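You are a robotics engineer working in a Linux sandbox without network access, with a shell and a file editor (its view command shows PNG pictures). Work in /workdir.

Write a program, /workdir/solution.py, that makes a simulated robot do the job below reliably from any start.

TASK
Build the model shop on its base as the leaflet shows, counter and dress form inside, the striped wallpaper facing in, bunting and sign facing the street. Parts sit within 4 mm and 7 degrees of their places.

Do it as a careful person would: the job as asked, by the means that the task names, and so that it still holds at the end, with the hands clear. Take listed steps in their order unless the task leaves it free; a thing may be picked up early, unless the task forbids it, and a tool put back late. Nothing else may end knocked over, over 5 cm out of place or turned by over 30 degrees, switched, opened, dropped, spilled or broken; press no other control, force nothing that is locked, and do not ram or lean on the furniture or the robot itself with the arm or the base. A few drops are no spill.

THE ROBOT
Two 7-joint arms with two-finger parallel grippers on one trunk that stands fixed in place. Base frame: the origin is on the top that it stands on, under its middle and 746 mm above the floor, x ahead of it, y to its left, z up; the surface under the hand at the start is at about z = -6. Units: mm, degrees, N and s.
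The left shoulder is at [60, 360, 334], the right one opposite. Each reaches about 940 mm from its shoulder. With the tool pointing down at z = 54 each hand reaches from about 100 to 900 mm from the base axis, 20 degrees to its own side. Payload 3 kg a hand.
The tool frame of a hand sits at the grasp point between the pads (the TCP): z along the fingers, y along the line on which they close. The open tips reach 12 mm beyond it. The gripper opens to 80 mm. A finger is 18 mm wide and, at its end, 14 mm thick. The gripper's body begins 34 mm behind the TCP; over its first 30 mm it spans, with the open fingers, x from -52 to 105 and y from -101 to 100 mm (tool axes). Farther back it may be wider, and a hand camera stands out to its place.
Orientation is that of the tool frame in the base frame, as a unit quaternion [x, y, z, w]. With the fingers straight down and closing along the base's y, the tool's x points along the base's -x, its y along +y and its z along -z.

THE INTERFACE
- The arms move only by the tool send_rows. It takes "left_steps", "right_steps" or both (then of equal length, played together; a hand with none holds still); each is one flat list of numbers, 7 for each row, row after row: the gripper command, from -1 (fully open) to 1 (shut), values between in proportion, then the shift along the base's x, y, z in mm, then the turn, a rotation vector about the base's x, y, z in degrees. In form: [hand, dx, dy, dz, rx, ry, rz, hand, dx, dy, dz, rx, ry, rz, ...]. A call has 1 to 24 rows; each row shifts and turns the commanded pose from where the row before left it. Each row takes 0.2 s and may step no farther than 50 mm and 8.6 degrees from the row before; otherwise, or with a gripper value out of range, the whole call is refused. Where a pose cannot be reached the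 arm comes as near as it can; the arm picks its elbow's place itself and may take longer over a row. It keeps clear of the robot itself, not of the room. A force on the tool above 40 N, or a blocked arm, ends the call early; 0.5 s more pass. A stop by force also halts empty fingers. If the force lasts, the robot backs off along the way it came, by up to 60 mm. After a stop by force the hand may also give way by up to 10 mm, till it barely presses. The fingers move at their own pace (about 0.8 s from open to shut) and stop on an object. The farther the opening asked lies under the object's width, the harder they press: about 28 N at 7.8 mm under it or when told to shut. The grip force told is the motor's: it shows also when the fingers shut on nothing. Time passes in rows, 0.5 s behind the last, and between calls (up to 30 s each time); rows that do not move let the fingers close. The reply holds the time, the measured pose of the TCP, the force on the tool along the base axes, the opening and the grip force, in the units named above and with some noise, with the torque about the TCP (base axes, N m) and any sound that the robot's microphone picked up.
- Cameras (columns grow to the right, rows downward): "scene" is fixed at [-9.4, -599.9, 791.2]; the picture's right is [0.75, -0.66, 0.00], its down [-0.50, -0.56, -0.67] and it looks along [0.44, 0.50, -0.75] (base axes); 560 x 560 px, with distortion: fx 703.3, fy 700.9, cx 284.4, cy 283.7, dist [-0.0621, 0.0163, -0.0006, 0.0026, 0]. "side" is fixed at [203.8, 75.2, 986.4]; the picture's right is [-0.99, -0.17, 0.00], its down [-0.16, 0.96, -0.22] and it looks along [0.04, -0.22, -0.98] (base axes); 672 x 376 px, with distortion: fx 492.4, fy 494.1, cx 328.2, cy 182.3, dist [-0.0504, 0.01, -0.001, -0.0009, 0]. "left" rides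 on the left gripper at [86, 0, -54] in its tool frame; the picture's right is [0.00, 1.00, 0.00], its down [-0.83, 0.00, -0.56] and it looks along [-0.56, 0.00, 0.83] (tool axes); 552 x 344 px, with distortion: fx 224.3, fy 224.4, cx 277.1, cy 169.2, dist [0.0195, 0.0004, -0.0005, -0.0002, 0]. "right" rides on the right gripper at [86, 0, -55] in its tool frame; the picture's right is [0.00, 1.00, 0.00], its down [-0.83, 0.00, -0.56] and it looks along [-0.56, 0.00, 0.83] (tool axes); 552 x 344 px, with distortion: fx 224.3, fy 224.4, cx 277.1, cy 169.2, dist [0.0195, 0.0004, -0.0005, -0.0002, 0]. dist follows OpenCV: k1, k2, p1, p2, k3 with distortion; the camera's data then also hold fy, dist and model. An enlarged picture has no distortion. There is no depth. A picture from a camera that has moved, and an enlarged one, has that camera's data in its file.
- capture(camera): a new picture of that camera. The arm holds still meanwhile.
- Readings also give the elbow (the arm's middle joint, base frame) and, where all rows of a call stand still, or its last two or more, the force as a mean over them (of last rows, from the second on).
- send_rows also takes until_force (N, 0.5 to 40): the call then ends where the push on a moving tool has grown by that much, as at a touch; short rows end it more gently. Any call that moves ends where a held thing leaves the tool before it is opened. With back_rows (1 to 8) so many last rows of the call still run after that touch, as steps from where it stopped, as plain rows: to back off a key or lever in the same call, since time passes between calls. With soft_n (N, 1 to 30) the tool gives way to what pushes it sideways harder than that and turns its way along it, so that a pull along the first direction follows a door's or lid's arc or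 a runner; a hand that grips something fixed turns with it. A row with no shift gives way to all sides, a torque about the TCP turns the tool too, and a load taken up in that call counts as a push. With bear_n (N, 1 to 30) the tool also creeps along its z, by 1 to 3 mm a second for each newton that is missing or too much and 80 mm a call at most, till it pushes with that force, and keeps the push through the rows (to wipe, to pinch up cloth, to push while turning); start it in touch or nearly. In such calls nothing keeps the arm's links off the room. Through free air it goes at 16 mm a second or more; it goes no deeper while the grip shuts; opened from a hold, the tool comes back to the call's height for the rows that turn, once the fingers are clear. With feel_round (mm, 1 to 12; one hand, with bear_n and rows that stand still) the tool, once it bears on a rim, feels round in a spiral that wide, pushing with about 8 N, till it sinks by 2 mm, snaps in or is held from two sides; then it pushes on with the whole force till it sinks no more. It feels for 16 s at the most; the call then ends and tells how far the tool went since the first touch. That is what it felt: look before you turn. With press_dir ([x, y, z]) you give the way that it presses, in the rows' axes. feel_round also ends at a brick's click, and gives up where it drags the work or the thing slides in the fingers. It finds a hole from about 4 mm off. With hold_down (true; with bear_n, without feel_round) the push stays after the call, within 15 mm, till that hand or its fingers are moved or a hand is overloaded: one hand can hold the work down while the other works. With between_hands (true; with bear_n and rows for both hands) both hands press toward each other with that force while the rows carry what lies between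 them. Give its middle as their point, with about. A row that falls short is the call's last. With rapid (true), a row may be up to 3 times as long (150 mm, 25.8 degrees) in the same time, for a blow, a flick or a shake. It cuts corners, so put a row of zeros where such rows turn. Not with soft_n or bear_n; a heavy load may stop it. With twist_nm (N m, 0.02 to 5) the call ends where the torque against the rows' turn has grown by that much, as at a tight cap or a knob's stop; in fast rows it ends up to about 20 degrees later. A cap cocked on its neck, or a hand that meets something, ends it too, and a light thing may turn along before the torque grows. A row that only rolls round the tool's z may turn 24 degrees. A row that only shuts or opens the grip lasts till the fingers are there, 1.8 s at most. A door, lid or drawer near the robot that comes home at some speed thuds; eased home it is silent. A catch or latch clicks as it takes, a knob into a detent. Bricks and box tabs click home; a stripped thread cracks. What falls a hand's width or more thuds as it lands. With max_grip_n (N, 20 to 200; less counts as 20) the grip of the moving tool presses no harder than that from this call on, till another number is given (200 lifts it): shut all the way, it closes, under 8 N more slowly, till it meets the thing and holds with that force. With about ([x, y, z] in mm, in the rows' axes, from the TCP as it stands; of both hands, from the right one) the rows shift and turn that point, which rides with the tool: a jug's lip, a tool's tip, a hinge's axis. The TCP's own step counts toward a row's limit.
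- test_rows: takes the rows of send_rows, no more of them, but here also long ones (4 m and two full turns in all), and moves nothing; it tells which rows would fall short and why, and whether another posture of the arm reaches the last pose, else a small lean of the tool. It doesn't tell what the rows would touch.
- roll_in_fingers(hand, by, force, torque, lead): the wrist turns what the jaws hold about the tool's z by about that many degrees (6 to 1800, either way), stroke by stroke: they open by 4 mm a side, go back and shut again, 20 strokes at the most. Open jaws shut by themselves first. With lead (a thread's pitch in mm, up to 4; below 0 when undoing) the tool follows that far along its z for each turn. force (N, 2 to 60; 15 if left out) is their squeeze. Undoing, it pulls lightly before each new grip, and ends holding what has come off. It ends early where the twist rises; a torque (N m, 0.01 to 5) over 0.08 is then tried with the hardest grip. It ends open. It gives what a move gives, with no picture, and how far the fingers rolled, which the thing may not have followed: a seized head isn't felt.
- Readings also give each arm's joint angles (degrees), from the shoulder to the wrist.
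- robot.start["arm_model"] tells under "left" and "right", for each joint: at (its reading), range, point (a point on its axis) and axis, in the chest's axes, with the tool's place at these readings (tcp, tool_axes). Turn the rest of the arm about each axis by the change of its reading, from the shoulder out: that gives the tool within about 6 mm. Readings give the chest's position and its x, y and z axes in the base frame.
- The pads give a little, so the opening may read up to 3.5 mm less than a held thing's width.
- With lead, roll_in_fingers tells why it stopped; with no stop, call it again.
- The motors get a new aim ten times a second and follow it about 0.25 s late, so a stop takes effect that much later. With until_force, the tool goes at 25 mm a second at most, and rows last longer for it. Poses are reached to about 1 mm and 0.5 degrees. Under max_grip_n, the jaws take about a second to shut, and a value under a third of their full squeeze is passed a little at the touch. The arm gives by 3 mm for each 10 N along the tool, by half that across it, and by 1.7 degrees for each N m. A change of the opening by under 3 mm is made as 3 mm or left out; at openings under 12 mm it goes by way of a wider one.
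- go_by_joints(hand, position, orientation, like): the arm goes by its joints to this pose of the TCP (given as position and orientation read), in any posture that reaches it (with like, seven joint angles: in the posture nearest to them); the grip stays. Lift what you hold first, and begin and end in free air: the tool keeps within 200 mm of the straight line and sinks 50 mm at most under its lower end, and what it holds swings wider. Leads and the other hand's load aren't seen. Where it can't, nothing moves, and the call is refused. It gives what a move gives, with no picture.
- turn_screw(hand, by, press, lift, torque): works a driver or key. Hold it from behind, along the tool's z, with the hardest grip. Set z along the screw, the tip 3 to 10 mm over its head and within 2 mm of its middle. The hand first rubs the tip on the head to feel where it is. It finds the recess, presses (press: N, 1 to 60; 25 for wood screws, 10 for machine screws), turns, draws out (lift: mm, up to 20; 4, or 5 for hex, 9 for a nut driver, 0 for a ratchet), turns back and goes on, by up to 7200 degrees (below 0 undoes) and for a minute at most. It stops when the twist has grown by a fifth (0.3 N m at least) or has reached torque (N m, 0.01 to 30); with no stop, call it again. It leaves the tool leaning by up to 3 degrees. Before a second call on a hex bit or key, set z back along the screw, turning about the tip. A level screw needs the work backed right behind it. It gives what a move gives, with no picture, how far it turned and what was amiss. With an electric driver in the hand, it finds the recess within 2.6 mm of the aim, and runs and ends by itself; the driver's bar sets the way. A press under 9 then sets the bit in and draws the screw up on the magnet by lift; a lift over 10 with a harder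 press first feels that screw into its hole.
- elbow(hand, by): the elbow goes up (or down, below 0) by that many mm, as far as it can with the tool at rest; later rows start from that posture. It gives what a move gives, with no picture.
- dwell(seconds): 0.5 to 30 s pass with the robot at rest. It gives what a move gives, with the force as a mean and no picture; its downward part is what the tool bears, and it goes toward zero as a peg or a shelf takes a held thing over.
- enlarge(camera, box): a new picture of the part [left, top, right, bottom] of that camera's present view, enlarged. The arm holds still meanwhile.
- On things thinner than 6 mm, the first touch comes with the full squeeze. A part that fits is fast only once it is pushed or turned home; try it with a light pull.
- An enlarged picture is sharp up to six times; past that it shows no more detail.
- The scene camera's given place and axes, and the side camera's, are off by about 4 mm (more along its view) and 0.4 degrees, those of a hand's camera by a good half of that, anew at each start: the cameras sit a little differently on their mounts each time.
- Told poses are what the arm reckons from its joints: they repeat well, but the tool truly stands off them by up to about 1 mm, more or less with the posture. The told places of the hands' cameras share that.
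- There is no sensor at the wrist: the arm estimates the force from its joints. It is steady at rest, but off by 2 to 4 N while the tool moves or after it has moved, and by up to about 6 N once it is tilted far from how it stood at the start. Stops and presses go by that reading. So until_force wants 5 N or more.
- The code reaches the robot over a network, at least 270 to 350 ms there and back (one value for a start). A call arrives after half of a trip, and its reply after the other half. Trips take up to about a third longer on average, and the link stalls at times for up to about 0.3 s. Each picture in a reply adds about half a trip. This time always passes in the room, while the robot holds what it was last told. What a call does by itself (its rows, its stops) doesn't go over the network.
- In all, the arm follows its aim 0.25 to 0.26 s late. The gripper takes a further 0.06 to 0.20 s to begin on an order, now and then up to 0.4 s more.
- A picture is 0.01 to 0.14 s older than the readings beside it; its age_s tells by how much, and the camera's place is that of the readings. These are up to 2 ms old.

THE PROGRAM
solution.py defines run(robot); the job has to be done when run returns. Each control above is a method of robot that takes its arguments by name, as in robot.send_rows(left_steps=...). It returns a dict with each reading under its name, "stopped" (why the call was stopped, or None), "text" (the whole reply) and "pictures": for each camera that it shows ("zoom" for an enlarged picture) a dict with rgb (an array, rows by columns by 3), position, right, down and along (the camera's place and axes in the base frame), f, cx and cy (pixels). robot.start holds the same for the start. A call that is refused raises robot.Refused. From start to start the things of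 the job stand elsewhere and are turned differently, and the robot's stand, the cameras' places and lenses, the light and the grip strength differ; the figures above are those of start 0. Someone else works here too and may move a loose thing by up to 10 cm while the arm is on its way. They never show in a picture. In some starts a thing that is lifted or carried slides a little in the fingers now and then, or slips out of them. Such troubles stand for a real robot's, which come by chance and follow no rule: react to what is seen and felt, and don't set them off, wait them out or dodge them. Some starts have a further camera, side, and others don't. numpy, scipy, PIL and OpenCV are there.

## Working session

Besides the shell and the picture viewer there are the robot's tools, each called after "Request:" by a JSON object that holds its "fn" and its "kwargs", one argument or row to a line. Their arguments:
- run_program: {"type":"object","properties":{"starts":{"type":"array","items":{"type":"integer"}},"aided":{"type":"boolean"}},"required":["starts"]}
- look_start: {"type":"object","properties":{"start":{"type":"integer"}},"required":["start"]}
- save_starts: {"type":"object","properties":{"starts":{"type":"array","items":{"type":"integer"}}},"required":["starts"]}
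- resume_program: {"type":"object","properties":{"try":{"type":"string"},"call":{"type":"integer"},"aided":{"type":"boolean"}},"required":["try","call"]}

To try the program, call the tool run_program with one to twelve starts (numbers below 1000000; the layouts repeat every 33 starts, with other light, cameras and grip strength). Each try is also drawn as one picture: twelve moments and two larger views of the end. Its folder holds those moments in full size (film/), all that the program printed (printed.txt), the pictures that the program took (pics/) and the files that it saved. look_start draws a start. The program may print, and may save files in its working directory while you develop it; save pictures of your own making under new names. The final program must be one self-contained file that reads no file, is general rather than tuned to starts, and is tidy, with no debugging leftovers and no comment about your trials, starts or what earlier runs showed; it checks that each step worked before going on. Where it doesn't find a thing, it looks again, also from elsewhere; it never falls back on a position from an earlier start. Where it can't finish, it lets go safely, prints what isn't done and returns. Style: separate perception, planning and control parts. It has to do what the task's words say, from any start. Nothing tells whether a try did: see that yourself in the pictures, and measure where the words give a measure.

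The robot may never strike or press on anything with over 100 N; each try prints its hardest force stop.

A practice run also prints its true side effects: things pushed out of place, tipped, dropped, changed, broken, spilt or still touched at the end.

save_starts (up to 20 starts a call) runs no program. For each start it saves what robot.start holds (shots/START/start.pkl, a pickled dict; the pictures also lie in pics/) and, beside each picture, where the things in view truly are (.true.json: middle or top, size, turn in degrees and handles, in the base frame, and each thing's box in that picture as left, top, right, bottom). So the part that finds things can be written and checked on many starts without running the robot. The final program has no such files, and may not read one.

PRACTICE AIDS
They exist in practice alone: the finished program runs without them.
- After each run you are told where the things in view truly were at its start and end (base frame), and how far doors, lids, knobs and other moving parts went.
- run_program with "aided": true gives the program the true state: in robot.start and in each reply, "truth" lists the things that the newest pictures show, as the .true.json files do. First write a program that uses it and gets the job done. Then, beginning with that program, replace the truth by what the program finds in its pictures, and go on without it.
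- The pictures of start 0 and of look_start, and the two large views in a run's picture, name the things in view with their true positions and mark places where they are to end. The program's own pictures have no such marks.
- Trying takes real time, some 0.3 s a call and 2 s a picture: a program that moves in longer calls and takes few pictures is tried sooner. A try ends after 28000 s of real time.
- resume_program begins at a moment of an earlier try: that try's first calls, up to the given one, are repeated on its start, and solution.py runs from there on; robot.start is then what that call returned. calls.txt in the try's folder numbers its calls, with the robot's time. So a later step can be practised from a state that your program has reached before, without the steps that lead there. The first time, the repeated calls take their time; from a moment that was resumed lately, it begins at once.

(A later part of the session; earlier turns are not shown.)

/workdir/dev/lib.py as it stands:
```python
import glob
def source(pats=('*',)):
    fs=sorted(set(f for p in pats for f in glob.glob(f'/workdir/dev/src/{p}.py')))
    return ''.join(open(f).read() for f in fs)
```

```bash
        if width * part.scale < 77 and abs(axis @ up) < 0.8:
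            frame, middle, width = np.eye(4), middle * part.scale, width * part.scale
            down = unit(axis * (axis @ up) - up)
            frame[:3] = np.c_[np.cross(side * axis, down), side * axis, down, middle]
            options = np.array([frame @ pose(ry=lean) @ pose(z=-PAD_MIDDLE - back) for back in SETBACKS])
            clear = ((tool_gap(floor, hand_boxes(width, PICK_SPARE), part.pose @ options) > 1.2)
                     & (tool_gap(part.box(), HAND_BODY, options) > 4))
            if clear.any():
                off_middle = norm(middle - part.box().poses[0, :3, 3])
                found.append(((lean / 30) ** 2 + clear.argmax() / 2 + off_middle / 25, options[clear.argmax()], width))
    return sorted(found, key=first)


def takeovers(part, held, width):
    """The grips from above that a second hand can come to while the first has this grip."""
    giver = hand_boxes(width, RELEASE_SPARE)
    giver = giver.moved(held) + giver.moved(held @ pose(z=-30)) + giver.moved(held @ pose(z=-60))
    for price, grip, width in (option for lean in LEANS[:7] for option in grips(part, lean)):
        taker, way = hand_boxes(width, PICK_SPARE), np.array([grip @ pose(z=-back) for back in (0, 25, 50)])
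        gap = min(tool_gap(giver, taker, way).min(), tool_gap(giver, HAND_BODY, way).min() / 3)
        if gap > 3:
            yield price + 6 / gap, grip, width


def view_pose(''',
'EASY = 2.5\n','''EASY = 2.5
SETBACKS = (0, 3.5, 6, 7.8)
MEETING = np.array([370.0, -30.0, 290.0])
STANDOFF = 120.0
''',
'''                if tool_gap(fixed, thing.box(), way).min() > room:''','''                bare = world.room_at(way[:, None, :3, 3] + rim @ way[:, :3, :3].swapaxes(1, 2)) > 0
                if tool_gap(fixed, thing.box(), way).min() > room and bare.sum(1).min() >= bare[0].sum():''',
'''        share = np.linspace(0, 1, 11)
''','''        share, rim = np.linspace(0, 1, 11), thing.shape.rings[-1] * thing.scale
''',
'''        low -= norm(part.shape.half) * part.scale
''','''        low = np.minimum(low, world.room_at(spots)) - norm(part.shape.half) * part.scale
''')
open('dev/src/50_plan.py','a').write('''    def rescues(self, part):
        """Ways to take up a fallen part so that the other hand can take it over; the best first."""
        clutter, floor = self.world.clutter([part]), self.world.floor()
        plans = []
        for price, grip, width in fallen_grips(part, floor):
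            if len(plans) > 3 and price > cheapest_first(plans)[0].cost - 1:
                break
            tool, lift = part.pose @ grip, self.lift(pose(*part.middle[:2], part.corners()[:, 2].min()))
            lift = norm(lift) * unit(lift - tool[:3, 1] * (tool[:3, 1] @ lift))
            ways = [self.access(hand, tool, hand_boxes(width, PICK_SPARE), lift, clutter, floor) for hand in OTHER]
            if any(ways) and (second := min(takeovers(part, grip, width), key=first, default=None)):
                plans += [Plan(price + way.cost + second[0], grip, width, way) for way in ways if way]
        return cheapest_first(plans)

    def handovers(self, part):
        """Ways for the other hand to take over a held part, with a grip by which it can be set down."""
        world, hold = self.world, part.hold
        giver, taker, held = hold.hand, OTHER[hold.hand], inverse(hold.pose)
        obstacles = world.clutter([part]) + world.floor()
        giving = Space(giver, obstacles, RESTS[taker][0], hand_boxes(hold.width))
        inward = {"left": unit((0.2, -1, -0.7)), "right": unit((0.2, 1, -0.7))}
        poses = np.tile(pose(*MEETING), (1500, 1, 1))
        poses[:, :3, :3] = Rotation.random(len(poses), 0).as_matrix()
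        poses = poses @ inverse(part.box().poses[0])
        plans = []
        for price, grip, width in sorted(takeovers(part, held, hold.width), key=first)[:12]:
            twin = world.imagined().things[part.name]
            taking = Space(taker, obstacles, RESTS[giver][0], hand_boxes(width, PICK_SPARE))
            ease = sum(T[:, :3, 2] @ inward[hand] + 0.3 * T[:, 2, 0] for hand, T in ((giver, poses @ held), (taker, poses @ grip)))
            options = []
            for T in [part.pose, *poses[np.argsort(-ease)[:60:4]]]:
                give = giving.best_posture([T @ held, T @ held @ pose(z=-STANDOFF)])
                take = give and taking.best_posture([T @ grip @ pose(z=-STANDOFF), T @ grip])
                if take and Space(taker, obstacles, give[1], taking.bare).gap(take[1]) > 0:
                    options.append(Access(give[0] + take[0] + 2 * (T is not part.pose), taker, give[1], take[1],
                                          -STANDOFF * (T @ grip)[:3, 2]))
            if options:
                access = cheapest_first(options)[0]
                plans.append(Plan(price + access.cost + self.onward_cost(part, Hold(taker, inverse(grip), width)),
                                  grip, width, access))
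        return cheapest_first(plans)

    def onward_cost(self, part, hold):
        """How awkward it would be to seat a part that is held like this."""
        world = self.world.imagined()
        twin = world.things[part.name]
        twin.hold = hold
        for detour, goal in zip((0, 4), world.sockets(twin)):
            if plans := Planner(world).plans(twin, goal):
                return detour + min(plans[0].cost, 5)
        return 10 if part.berth else 5

''')
sub('50','''            twin = world.imagined().things[part.name]
            taking''','''            taking''')
sub('45','inner, outer = opening / 2, (opening + spare) / 2','inner, outer = opening / 2, min(opening + spare, 80) / 2')
# ---- mover
sub('65','''                part.hold = None
                raise Lost(part)''','''                part.hold, part.pose = None, pose(*part.middle[:2], self.world.table)
                raise Lost(part)''')
E
cat > dev/src/70_eyes.py <<'E'

WIDE = (5, 3, 2, 1.2, 0.7, 0.5)
NARROW = WIDE[2:]
TABLE = np.array([(20, -660), (620, 320)])
# (hand, x, y, heading) of the looks straight down that together cover the table.
STATIONS = [("left", 300, 70, 0), ("left", 330, -170, 0), ("right", 380, -330, 0), ("right", 270, -590, -20)]
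# (heading, lean, distance) of views.
CALIBRATION_VIEWS = [(-135, -30, 170), (-90, 0, 290), (-20, -30, 300), (20, 5, 190), (90, -30, 170), (135, 0, 220)]
WIDE_VIEWS = [(-100, -12, 330), (0, -25, 330), (100, -12, 330)]
CLOSE_VIEWS = [(-115, 0, 240), (0, 0, 240), (115, 0, 240)]
SURE = 0.72


class Eyes:
    """Takes pictures with the hands' cameras and keeps the world up to date."""

    def __init__(self, rig, world, planner, mover):
        self.rig, self.world, self.planner, self.mover = rig, world, planner, mover
        self.calibrated = set()
        self.station_shifts = itertools.cycle([(0, 0, 0), (60, 40, -70), (-40, -40, 60)])

    def aim(self, hand, points, *wishes, hiders=Boxes.spanning()):
        """Point a hand's camera at the points; tells whether it could."""
        rig = self.rig
        posture = self.planner.view(hand, np.atleast_2d(points), wishes, hiders + rig.body(OTHER[hand]),
                                    rig.joints(OTHER[hand]), rig.joints(hand))
        if posture is None:
            return False
        try:
            self.mover.go(hand, posture)
        except OutOfReach:
            return False
        return True

    def overview(self):
        """Pictures of the whole table, each time from other places."""
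        pictures, shift = [], next(self.station_shifts)
        for hand, *station in STATIONS:
            x, y, heading = np.add(station, shift)
            if not self.world.held(hand):
                self.mover.park(OTHER[hand])
                if self.aim(hand, (x, y, 0), (heading, -CAMERA_TILT, 430)):
                    pictures.append(self.rig.look(hand, least=1.9))
        return pictures

    def look_round(self, points, views, least=1.0, hiders=Boxes.spanning()):
        """Pictures of the points from several sides, by the nearer free hand as far as it reaches."""
        pictures = {}
        for hand in sorted(OTHER, reverse=bool(points[:, 1].mean() < -120)):
            if len(pictures) < len(views) and not self.world.held(hand):
                self.mover.park(OTHER[hand])
                for view in views:
                    if view not in pictures and self.aim(hand, points, view, hiders=hiders):
                        pictures[view] = self.rig.look(hand, points, least)
        return list(pictures.values())

    def survey(self):
        """Find the kit, calibrate the cameras on its base, and map what else is on the table."""
        world, pictures = self.world, self.overview()
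        if not self.calibrated:
            self.find_base(pictures)
        for hand in sorted(set(OTHER) - self.calibrated, reverse=True):
            self.calibrate(hand)
        finder = Finder(world, pictures)
        for thing in sorted(world.things.values(), key=lambda thing: -norm(thing.shape.half)):
            if thing.pose is None:
                sightings = finder.upright(thing, TABLE)
                best, second, *_ = [*map(first, sightings), 0, 0]
                note("sighted", thing.name, best, second, truth_miss(replace(thing, pose=sightings[0][1]), pictures[0]) if sightings else "")  #DBG
                if best > max(SURE, second + 0.2):
                    world.move(thing, sightings[0][1])
                elif not self.examine(thing, sightings):
                    raise Lost(thing)
        covered = covered_cells([Evidence(picture, world.table, world.others() + ROBOT_FEET) for picture in pictures],
                                world.table)
        world.backdrop, world.strays = backdrop(leaflet_bands(covered)), stray_blocks(covered, world.table)
        world.room = ndimage.distance_transform_edt(~covered) * CELL
        HOOK("survey", self, pictures)  #DBG

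    def find_base(self, pictures):
        """Find the base and its rough size, in single pictures since the cameras do not yet agree."""
        world, found = self.world, []
        for scale, picture in itertools.product((0.95, 1.0, 1.05), pictures[1:3]):
            world.set_scale(scale)
            found += [(merit, T, scale) for merit, T in Finder(world, [picture]).upright(world.base, TABLE)]
        if not found:
            raise Trouble("the base is not to be seen")
        _, world.base.pose, scale = max(found, key=first)
        world.set_scale(scale)

    def calibrate(self, hand):
        world, base = self.world, self.world.base
        self.mover.park(OTHER[hand])
        pictures = [self.rig.look(hand, base.corners()) for view in CALIBRATION_VIEWS
                    if self.aim(hand, base.corners(), view)]
        twin = copy.copy(base)
        if not pictures or fit_mount(twin, pictures, 0.003 if self.calibrated else 0.03).share < 0.75:
            raise Trouble(f"the {hand} camera does not show the base clearly")
        base.pose = twin.pose
        note("calibrated", hand, len(pictures), twin.scale, self.rig.mount[hand], truth_miss(twin, pictures[0]))  #DBG
        world.set_scale(twin.scale)
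        world.table = base.at(z=-BASE_HEIGHT)[2, 3]
        self.calibrated.add(hand)

    def search(self, thing):
        """Find a thing anew: round where it was, or else all over the table."""
        world = self.world
        if thing.pose is not None:
            area = thing.middle[:2] + np.array([[-140], [140]])
            points = np.array([(x, y, world.table + 20) for x, y in itertools.product(*area.T)])
            finder = Finder(world, self.look_round(points, WIDE_VIEWS, least=1.9))
            HOOK("wide", self, finder.pictures, thing, area)  #DBG
            if self.examine(thing, finder.anyhow(thing, area)):
                return
        finder = Finder(world, self.overview())
        HOOK("all", self, finder.pictures, thing, TABLE)  #DBG
        if not self.examine(thing, finder.anyhow(thing, TABLE, 800000)):
            raise Lost(thing)

    def examine(self, thing, sightings):
        """Look closely at the places of the best sightings, and keep the first that holds. Tells whether one did."""
        world, visited = self.world, []
        for _, T in sightings:
            twin = replace(thing, pose=T)
            if len(visited) < 4 and all(norm(twin.middle - place) > 15 for place in visited):
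                visited.append(twin.middle)
                tall = blocks(part for part in world.parts if part is not thing and part.carrier)
                finder = Finder(world, self.look_round(twin.corners(15), CLOSE_VIEWS, hiders=tall[:0 if thing.shape.holes else None]))
                area = twin.middle[:2] + np.array([[-15], [15]])
                HOOK("close", self, finder.pictures, thing, area)  #DBG
                for merit, T in finder.anyhow(thing, area, 60000)[:1]:
                    note("examined", thing.name, merit, replace(thing, pose=T).tilt, truth_miss(replace(thing, pose=T), finder.pictures[0]))  #DBG
                    if merit > SURE and isinstance(thing, Part):
                        world.lodge(thing, settled(thing.shape, finder.facing(thing, T) if thing.printed else T))
                    elif merit > SURE:
                        world.move(thing, T)
                    if merit > SURE:
                        return True
        return False

    def locate(self, thing, pictures, reaches):
        """Correct the place and turn of a resting thing by the pictures, and take along what stands in it."""
        world, twin = self.world, copy.copy(thing)
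        fit = fit_standing(twin, pictures, world.blockers(thing), reaches)
        shot(twin, pictures[-1], world.blockers(thing), fit)  #DBG
        if fit.worst_share < 0.4:
            raise Lost(thing)
        world.move(thing, slid(thing.pose, *fit.values[[0, 1, 5]]))

    def sight(self, hand, thing, reaches, earlier=()):
        """Correct the pose of a thing in a hand's view, by way of the board that it stands in."""
        board = self.world.board_under(thing)
        picture = self.rig.look(hand, board.corners(6))
        self.locate(board, [*earlier, picture], reaches)
        return picture

    def confirm(self, part, pictures):
        """Check that a part is where it is believed to be, as far as the pictures show it."""
        shares = []
        for picture in pictures:
            twin = copy.copy(part)
            fit = fit_pose(twin, [picture], (0.5, 0.5, 0.8, 2, 2, 1), self.world.blockers(part), WIDE[1:], part.pose)
            if sum(map(len, fit.met)) > 25:
                shot(twin, picture, self.world.blockers(part), fit)  #DBG
                shares.append(fit.worst_share * (norm(twin.middle - part.middle) < 4))
        note("confirm", part.name, max(shares, default=-1.0))  #DBG
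        if max(shares, default=1) < 0.42:
            raise Lost(part)

    def review(self):
        """Look at the shop from all sides, and check each part that was seated."""
        world = self.world
        pictures = self.look_round(np.r_[world.base.corners(), world.base.corners() + 110 * UP], CLOSE_VIEWS)
        for picture in pictures:
            self.align(picture, world.base)
        for part in world.parts:
            if part.placed:
                self.confirm(part, pictures)

    def align(self, picture, board, *more):
        """Take the arm's own error out of a picture, by the board in it and in more pictures from the same place."""
        twin = copy.copy(board)
        fit = fit_standing(twin, [picture, *more], self.world.blockers(board), WIDE)
        note("  aligned", fit.values, fit.share)  #DBG
        if fit.share > 0.55:
            picture.told = board.pose @ inverse(twin.pose) @ picture.told

    def refit_hold(self, part, tool, picture, sigmas, reaches, **guesses):
        part.pose, blockers = tool @ part.hold.pose, self.world.blockers(part)
        fit = fit_held(part, tool, picture, sigmas, blockers, reaches, **guesses)
        shot(part, picture, blockers, fit)  #DBG
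        if picture.tool is not tool: note("inspected", fit.share, (part.pose - tool @ part.hold.pose)[:3, 3], turn_between(tool @ part.hold.pose, part.pose))  #DBG
        if fit.share > 0.42:
            part.hold.pose = inverse(tool) @ part.pose
        part.pose = tool @ part.hold.pose

    def check_hold(self, part, reaches):
        """See how a part sits in the fingers. A panel shows its edge alone, which tells nothing along its face."""
        hand, shape = part.hold.hand, part.shape
        self.mover.check_load(hand)
        picture = self.rig.look(hand, part.corners(12))
        side_on = not shape.flat and not blindness(picture.tool, part.pose, self.world.clutter([part]))
        sigmas = (0, 0.4, 0, 0.3, 0, 0.5) if shape.flat else (1.2, 0.4, 0.7 * side_on, 0.3, 3 if side_on else 0.5, 0.5)
        self.refit_hold(part, picture.tool, picture, sigmas, reaches, sags=range(0, 13, 3) if side_on else [0])
        return picture

    def inspect(self, part, board=None, swings=(0, -10, 10, -25, 25)):
        """Have the other hand's camera see from the side how a held part hangs, and stands to a board."""
        rig, hand = self.rig, part.hold.hand
        self.mover.check_load(hand)
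        watcher, tool = OTHER[hand], rig.pose(hand)
        back, across = rig.joints(watcher), np.degrees(np.arctan2(tool[1, 1], tool[0, 1]))
        wishes = [(across, 30, 260), (across + 180, 30, 260)]
        if part.tilt > 30:
            wishes += [(heading, 15, 260) for heading in (-90, 0, 90)]
        if not self.aim(watcher, part.corners(), *wishes, hiders=self.world.blockers(part)):
            note("NOVIEW")  #DBG
            return
        picture = rig.look(watcher, part.corners(max(swings)), most=6)
        if board:
            self.align(picture, board, rig.look(watcher, board.corners(6)))
        self.refit_hold(part, tool, picture, (3, 0.2, 3, 0.2, 6, 0), WIDE, sags=(0, -6, 6, 12, 18), swings=swings)
        self.mover.go(watcher, back)
E
python3 - <<'E'
import sys;sys.path.insert(0,'dev')
from ed import *
between('75','GRIP_FORCE','class Hands','''TOUCH = 6.0
PUSH = 12.0
SEATED = 2.5
# Where a part is tried on its hole, one after the other: the arm finds its aim to half a millimetre only.
POKES = [0.3 * np.sqrt(max(k - 1, 0)) * np.array([np.cos(2.4 * k), np.sin(2.4 * k)]) for k in range(20)]


''')
between('75','    def withdraw','    def slide','''    def withdraw(self):
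        """Take a hand that is at the work back, the way it came."""
        while self.way_out:
            hand, above = self.way_out.popitem()
            start = self.rig.aim[hand]
            way = (above - start)[:3, 3]
            self.rig.move(hand, shifted(start, unit(way) * min(norm(way), 15)), step=4)
            self.rig.move(hand, shifted(start, way), step=20)
            self.mover.check_load(hand)

    def let_go(self, hand, width):
        self.rig.set_opening(hand, width + RELEASE_SPARE)
        if part := self.world.held(hand):
            part.hold = None

    def approach(self, part, plan):
        """Bring the fingers down to a part, looking at it on the way."""
        rig, hand = self.rig, plan.pick.hand
        rig.set_opening(hand, plan.width and plan.width + PICK_SPARE)
        self.arrive(plan.pick)
        rig.require_reach(hand, part.pose @ plan.grip)
        pictures = [self.eyes.sight(hand, part, WIDE)]
        for height in (40, 0):
            if rig.move(hand, shifted(part.pose @ plan.grip, unit(plan.pick.lift) * height), 20, None if height else 8):
                raise Lost(part)
            if part.carrier:
                pictures.append(rig.look(hand, part.corners(6)))
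            pictures.append(self.eyes.sight(hand, part, WIDE[1:], pictures[-1:]))
        rig.move(hand, part.pose @ plan.grip, step=2)

    def touch_down(self, hand):
        self.rig.move(hand, shifted(self.rig.aim[hand], -6 * UP), 1, TOUCH)

    def shut(self, part, plan):
        """Close the fingers on a part; gives how it is then held."""
        hand = plan.pick.hand
        width = self.rig.set_opening(hand, 0)
        note("shut", width, plan.width, self.rig.force(hand))  #DBG
        if not max(plan.width - 5, EMPTY_WIDTH) < width < plan.width + 2:
            self.let_go(hand, max(width, plan.width))
            raise Lost(part)
        return Hold(hand, inverse(self.rig.pose(hand)) @ part.pose, plan.width)

    def pick(self, part, plan):
        self.approach(part, plan)
        if part.shape.flat and abs(part.pose[2, 1]) > 0.99:
            self.touch_down(plan.pick.hand)
        part.hold, part.carrier = self.shut(part, plan), None
        note("lift")  #DBG
        self.withdraw()

    def hand_over(self, part, plan):
        """Let the other hand take a held part."""
        rig, giver, taker, before = self.rig, part.hold.hand, plan.pick.hand, copy.copy(part.hold)
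        rig.set_opening(taker, plan.width + PICK_SPARE)
        self.mover.park(taker)
        self.mover.rise(giver, 240)
        self.mover.go(giver, plan.pick.rest)
        self.eyes.inspect(part, swings=sorted(range(-90, 91, 15), key=abs) if part.shape.flat else (0, -15, 15, -30, 30))
        require_grip(part, inverse(before.pose))
        self.arrive(plan.pick)
        rig.require_reach(taker, part.pose @ plan.grip)
        for back in (70, 30, 0):
            if rig.move(taker, part.pose @ plan.grip @ pose(z=-back), 5, 8):
                raise Trouble(f"the {taker} hand meets the {part.name} too early")
            self.mover.check_load(giver)
            self.eyes.refit_hold(part, rig.pose(giver), rig.look(taker, part.corners(12)), (1, 1, 1, 1, 3, 1), WIDE)
        rig.move(taker, part.pose @ plan.grip, 2, 8)
        part.hold = self.shut(part, plan)
        self.let_go(giver, before.width)
        self.way_out = {giver: rig.aim[giver] @ pose(z=-STANDOFF)}
        self.withdraw()

    def put(self, part, plan):
        """Lower a held part onto its goal, and let it go once it is home."""
        rig, hand, goal = self.rig, plan.place.hand, plan.goal
        board = goal.support and self.world.board_under(goal.support)

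        def tool_at(height, beside=(0, 0)):
            return goal.pose(0) @ pose(*beside, height, rz=plan.turn) @ inverse(part.hold.pose)

        def height():
            self.mover.check_load(hand)
            return (part.pose - goal.pose(0))[2, 3]

        def look(reaches, from_side=False):
            picture = self.eyes.check_hold(part, reaches)
            if board:
                self.eyes.sight(hand, board, reaches, [picture])
            if from_side:
                self.eyes.inspect(part, board)
            require_grip(part, plan.grip)

        blind = not part.shape.flat and blindness(tool_at(0), goal.pose(0), self.planner.surroundings(part)[0])
        self.arrive(plan.place)
        look(WIDE, from_side=not board)
        rig.require_reach(hand, tool_at(0))
        rig.move(hand, tool_at(height(), (0, goal.sidestep)))
        self.way_out[hand] = tool_at(height())
        for gap, step in ((25, 5), (5, 2.5)):
            if rig.move(hand, tool_at(goal.entry + gap, (0, goal.sidestep)), step, 8):
                note("blocked at", height())  #DBG
                raise Blocked(part)
        for count, beside in enumerate(POKES if board else POKES[:1]):
            if count:
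                rig.move(hand, shifted(rig.aim[hand], (goal.entry + 3 - height()) * UP), 2.5)
            if count % 5 == 3 or not count:
                look(NARROW, from_side=count or blind and board)
            rig.move(hand, tool_at(goal.entry + 3, beside), 2, 8)
            rig.move(hand, tool_at(-4, beside), 1, TOUCH)
            note("pushed", count, TOUCH, height(), (inverse(goal.pose(0)) @ part.pose)[:2, 3])  #DBG
            if 1 < height() < goal.entry - SEATED:
                rig.move(hand, shifted(rig.aim[hand], -(height() + 5) * UP), 1.2, PUSH)
                note("pushed", count, PUSH, height(), (inverse(goal.pose(0)) @ part.pose)[:2, 3])  #DBG
            if height() < SEATED:
                break
        if abs(height()) > SEATED * (1 if board else 2):
            raise Blocked(part)
        if isinstance(board, Part):
            self.centre(hand, board)
        self.let_go(hand, plan.width)
        part.pose, part.carrier = goal.pose(plan.turn), goal.support and goal.support.name
        self.withdraw()
        self.eyes.sight(hand, part, WIDE)
        self.eyes.confirm(part, [rig.look(hand, part.corners(8))])

    def centre(self, hand, roof):
        """Draw the roof back over its seat by the part in hand, since the walls sway in their slots."""
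        seat = self.world.seated_pose(roof)
        home = slid(roof.pose, *(seat - roof.pose)[:2, 3], turn_between(roof.pose, seat)[2])
        note("centre", (home - roof.pose)[:2, 3], turn_between(roof.pose, home)[2])  #DBG
        self.rig.move(hand, home @ inverse(roof.pose) @ self.rig.aim[hand], 1, TOUCH)
        self.world.move(roof, home)

''')
sub('75','''            rig.move(hand, shifted(rig.aim[hand], -6 * UP), 1, TOUCH)
        start''','''            self.touch_down(hand)
        start''','''class Hands''','''def require_grip(part, grip):
    slip = part.hold.pose @ grip
    if norm(slip[:3, 3]) > 6 or norm(turn_between(np.eye(4), slip)) > 6:
        raise Trouble(f"the {part.name} has slid in the fingers")


class Hands''')
between('60','    def set_opening','    def go(','''    def set_opening(self, hand, opening):
        self.opening[hand] = float(np.clip(opening, 0, 80))
        self.reply = self.robot.send_rows(**self.steps(hand, np.zeros((3, 6))))
        return self.width(hand)

''')
sub('60','def require_reach(self, hand, T, any_posture=False):','def require_reach(self, hand, T):','''if "fall short" in text and not (any_posture and "another posture of the arm reaches" in text):''','''if "fall short" in text:''')
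between('80','    def build','    def choose','''    def build(self):
        """Take the leaflet's steps in their order; gives what stood in the way of those that failed."""
        for hand in OTHER:
            self.mover.rise(hand, 380)
        if trouble := self.insist(self.eyes.survey):
            return [trouble]
        troubles = []
        for part in self.world.parts:
            if part.shape is ROOF:
                troubles.append(self.insist(self.check, part))
            troubles.append(self.insist(self.fit, part))
            if part.hold:
                self.insist(self.put_away, part)
            if part.shape is COUNTER and part.placed:
                self.insist(self.make_room, part)
        return list(filter(None, troubles + [self.insist(self.check)]))

    def insist(self, step, *arguments):
        """Take a step again and again, each time after seeing what stood in its way; gives the last trouble."""
        trouble, self.refusals = None, 0
        for _ in range(ATTEMPTS):
            try:
                self.hands.withdraw()
                if isinstance(trouble, Lost) and not getattr(trouble.thing, "hold", None):
                    self.eyes.search(trouble.thing)
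                if isinstance(trouble, Blocked):
                    self.eyes.inspect(trouble.part)
                step(*arguments)
                return None
            except Trouble as caught:
                note("TROUBLE", caught)  #DBG
                trouble = caught
                self.refusals += isinstance(trouble, OutOfReach)
        return trouble

''')
sub('80','''        if not part.hold:
            self.hands.pick(part, plan)
''','''        if not part.hold:
            self.hands.pick(part, plan)
        HOOK("carry", self, part, plan)  #DBG
''')
between('80','    def fit(','    def make_room','''    def stopovers(self, part):
        """Ways to set a part down where it can be taken anew."""
        return self.planner.plans(part, self.world.berth(part)) if part.berth else self.planner.set_aside(part)

    def fit(self, part):
        """Seat a part: by way of a better place, or of the other hand, where it has to be taken differently."""
        planner, world, moved = self.planner, self.world, False
        for _ in range(5):
            if part.placed:
                return
            plans = [] if part.hold and self.refusals % 2 else planner.plans(part, world.seat(part))
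            awkward = not plans or plans[0].cost > AWKWARD and part.loose
            if awkward and not moved and (ways := self.stopovers(part)):
                self.carry(part, ways)
                moved = True
            elif awkward and not moved and part.shape is ROOF and part.loose and (slide := planner.roof_slide(part)):
                self.slide(slide)
                moved = True
            elif plans:
                self.carry(part, plans)
            elif part.hold:
                plan = self.choose(planner.handovers(part), part)
                note("==== handover", part.name, plan.pick.hand, plan.cost)  #DBG
                self.hands.hand_over(part, plan)
            else:
                plan = self.choose(planner.rescues(part), part)
                note("==== rescue", part.name, plan.pick.hand, plan.cost, plan.width, plan.grip[:3, 3])  #DBG
                self.hands.pick(part, plan)
        raise Trouble(f"the {part.name} does not get to its seat")

    def check(self, next_part=None):
        """See that the parts before the next one are still seated, and seat again any that were found not to be."""
        for part in itertools.takewhile(lambda part: part is not next_part, self.world.parts):
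            self.fit(part)
        self.eyes.review()

    def put_away(self, part):
        if part.hold:
            self.carry(part, self.stopovers(part))

''')
between('80','def run(',None,'''def run(robot):
    robot = Spy(robot)  #DBG
    builder = Builder(robot)
    for trouble in builder.build():
        print(f"Not done: {trouble}.")
    builder.hands.withdraw()
    report(builder, robot)  #DBG
''')
sub('50','''        start = roof.pose
        moves = sorted(''','''        start = roof.pose
        if roof.tilt > 3 or start[2, 3] > self.world.table + 3:
            return None
        moves = sorted(''')
between('tw.py','def HOOK','def report','''def slim(p):
    return {k:v for k,v in p.__dict__.items() if k in('tool','mount','focal','centre','size','told')}|{'rb':(p.robot.poses.astype('f'),p.robot.halves),'jpg':cv2.imencode('.jpg',p.rgb,[cv2.IMWRITE_JPEG_QUALITY,97,cv2.IMWRITE_JPEG_SAMPLING_FACTOR,cv2.IMWRITE_JPEG_SAMPLING_FACTOR_444])[1]}
def unslim(d):
    p=Picture.__new__(Picture);p.__dict__.update(d);p.rgb=cv2.imdecode(d['jpg'],1);return fix(p)
def state(W):
    return dict(table=W.table,scale=W.base.scale,room=W.room.astype('f2'),bd=(W.backdrop.poses,W.backdrop.halves),st=(W.strays.poses,W.strays.halves),
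      things={n:(t.pose,getattr(t,'carrier',None),t.hold and (t.hold.hand,t.hold.pose,t.hold.width) if isinstance(t,Part) else None) for n,t in W.things.items()})
def unstate(d,W=None):
    W=W or World();W.table=d['table'];W.set_scale(d['scale']);W.room=d['room'].astype(float);W.backdrop=Boxes(*d['bd']);W.strays=Boxes(*d['st'])
    for n,(P,c,h) in d['things'].items():
        t=W.things[n];t.pose=P
        if isinstance(t,Part): t.carrier=c;t.hold=h and Hold(*h)
    return W
def HOOK(kind,*a):
    if kind=='carry': return DROP(*a)
    eyes,pics,*more=a;LOG['k']=LOG.get('k',0)+1;note('  saved',LOG['k'],kind)
    pickle.dump(dict(kind=kind,world=state(eyes.world),pics=[slim(p) for p in pics],name=more and more[0].name,area=more and more[1],truth=list(LOG['all'].values())),open(f"look{LOG['k']:02d}.pkl",'wb'))
def DROP(*a): pass
def look(f):
    d=pickle.load(open(f,'rb'));W=unstate(d['world']);return W,[unslim(p) for p in d['pics']],d['name'] and W.things[d['name']],d
''')
sub('tw.py',"if r.get('truth'): s.last=LOG['truth']=r['truth']","""if r.get('truth'):
            s.last=r['truth'];A=LOG.setdefault('all',{})
            for n in {t['name'] for t in s.last}:
                new=[t for t in s.last if t['name']==n];old=[k for k in A if k[0]==n]
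                if len(new)<len(old): old=[min(old,key=lambda k:norm(np.subtract(k[1],t['centre']))) for t in new]
                for k in set(old): del A[k]
                for t in new: A[n,tuple(t['centre'])]=t
            LOG['truth']=list(A.values())""","'pics':True}","'pics':True,'all':{}}")
E
python3 dev/mk.py dev/tw.py && sed -i 's/^ATTEMPTS = 10/ATTEMPTS = 4/' solution.py; python3 dev/names.py x; bash dev/feas.sh | cut -c1-150
```

```text
unused {'_', 'look', 'run', 'fetch', 'draw', 'say', 'fill_world', 'shots'}
0 8s [0.6]
1 14s counter:r-12/1.0+5.5 [43.9] slide base[114.  71.]120 ->1.0 5s middle pot:r30/2.2+1.6
2 11s [11.1] slide base[24. 75.]-90 ->1.4 4s middle pot:l30/1.7+2.1
3 13s aside(counter r-58/1.9+1.7) [4.1] slide base[-24.  50.]-105 ->1.0 4s
4 10s [1.4]
5 17s [36.5] slide base[83. 36.]105 ->1.5 8s
6 20s [20.3] slide base[50.  2.]-60 ->1.8 6s aside(middle pot r-40/3.1+1.8)
7 14s [5.3] slide base[ 48. -14.]75 ->0.6 6s chimney:l30/4.2+0.3 middle pot:l40/1.7+2.4
8 18s [7.2] slide base[10. 55.]-120 ->1.5 9s NOASIDE(roof) slide roof[-19. -34.]0 middle pot:l30/3.7+1.9
9 11s aside(counter r-50/2.5+1.9) [4.6] slide base[23. 27.]-60 ->0.8 3s
10 14s [4.3] slide base[32. 15.]-60 ->1.1 4s aside(roof r0/0.3+0.4) aside(chimney r-58/2.0+2.0)
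11 7s [3.1] roof:r-22/2.5+1.6 middle pot:r40/0.4+2.3
12 20s [5.4] slide base[ 14. -48.]-90 ->1.4 12s
13 10s [4.0] slide base[0. 0.]-120 ->0.9 4s aside(roof r-40/1.8+1.6)
14 25s [6.9] aside(roof r12/0.6+0.5) slide base[0. 0.]-75 ->1.8 15s hem aside(middle pot l30/3.1+0.5) chimney:r30/3.5+1.2
15 5s [1.9]
16 16s aside(counter r40/1.7+0.5) [45.0] slide base[92. 53.]90 ->1.3 5s aside(chimney l-30/5.0+1.7)
17 24s [24.5] aside(roof r0/0.4+0.4) slide base[82. 38.]-60 ->1.8 13s hem aside(middle pot l30/1.3+0.5)
18 11s [1.7]
19 19s [32.1] aside(roof r0/0.7+0.3) slide base[111.  87.]120 ->1.6 9s stand:r30/5.6+0.4 middle pot:r30/1.9+2.0
20 12s [3.1] aside(left pot l22/1.5+0.3)
21 11s [3.8] slide base[-25.   2.]-105 ->1.0 6s middle pot:l30/3.5+1.6
22 15s [4.0] slide base[ 9. 74.]-75 ->1.6 6s NOASIDE(roof) aside(middle pot r12/0.6+0.4) slide roof[-25.  -3.]0
23 11s [5.9] slide base[79. -3.]-75 ->0.4 4s
24 22s [7.0] slide base[ 75. -24.]-45 ->1.4 8s NOASIDE(roof) slide roof[ -13. -116.]0 aside(chimney r-40/4.7+2.0) aside(middle pot r40/3.4+0.4)
25 8s [1.2]
26 20s [25.2] aside(dress form r-12/0.5+0.7) slide base[24.  6.]-120 ->0.9 8s hem aside(middle pot l40/3.2+0.5)
27 17s [4.0] aside(roof r0/0.6+0.5) slide base[52. 21.]-75 ->1.3 9s
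28 20s [43.2] aside(dress form l0/0.6+0.5) aside(roof l-12/1.8+0.4) slide base[ 18. 149.]-15 ->1.0 12s
29 16s [2.8] hem aside(roof r0/0.2+1.3)
30 17s [4.1] slide base[0. 0.]-105 ->1.0 9s
31 17s [5.0] aside(roof l0/0.8+0.3) slide base[ 73. -17.]-60 ->0.7 9s hem aside(chimney l30/1.3+0.4)
32 7s [1.3] aside(left pot l0/1.6+1.0)
```

```bash
cd /workdir && ls && ls dev dev/src && wc -l dev/src/* && cat dev/mk.py dev/ed.py
```

```text
dev
pics
runs
shots
solution.py
start0
tmp
dev:
ba2.py
ba_base.py
base.py
e_build.py
e_fine.py
e_probe.py
e_probe2.py
e_probe3.py
e_profile.py
e_survey.py
e_truth.py
e_two.py
ed.py
env.py
feas.py
feas.sh
geo.py
kin0.py
lg.py
lg.sh
lib.py
mk.py
mont.py
names.py
plot.py
plotlay.py
pushes.py
show.py
src
src_old1
sv.py
t_find.py
truths.py
tw.py

dev/src:
00_head.py
10_kit.py
20_world.py
30_picture.py
32_edges.py
34_find.py
36_table.py
40_kin.py
45_space.py
50_plan.py
60_rig.py
65_motion.py
70_eyes.py
75_hands.py
80_job.py
   135 dev/src/00_head.py
   151 dev/src/10_kit.py
   137 dev/src/20_world.py
    56 dev/src/30_picture.py
   236 dev/src/32_edges.py
   241 dev/src/34_find.py
    44 dev/src/36_table.py
    92 dev/src/40_kin.py
   144 dev/src/45_space.py
   375 dev/src/50_plan.py
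   128 dev/src/60_rig.py
    58 dev/src/65_motion.py
   223 dev/src/70_eyes.py
   178 dev/src/75_hands.py
   133 dev/src/80_job.py
  2331 total
# python3 dev/mk.py exp.py  -> solution.py = src + tw + exp
import sys;sys.path.insert(0,'/workdir/dev')
from lib import source
s=source()
for f in sys.argv[1:]: s+='\n'+open(f).read()
compile(s,'s','exec');open('/workdir/solution.py','w').write(s)
def sub(f,*pairs):
    import glob
    f=glob.glob('/workdir/dev/'+(f if f.endswith('.py') else 'src/'+f+'*.py'))[0];s=open(f).read()
    for a,b in zip(pairs[::2],pairs[1::2]):
        assert a in s,(f,a);s=s.replace(a,b)
    open(f,'w').write(s)
def between(f,a,b,new):
    import glob
    f=glob.glob('/workdir/dev/'+(f if f.endswith('.py') else 'src/'+f+'*.py'))[0];s=open(f).read()
    i=s.index(a);j=len(s) if b is None else s.index(b,i);open(f,'w').write(s[:i]+new+s[j:])
```

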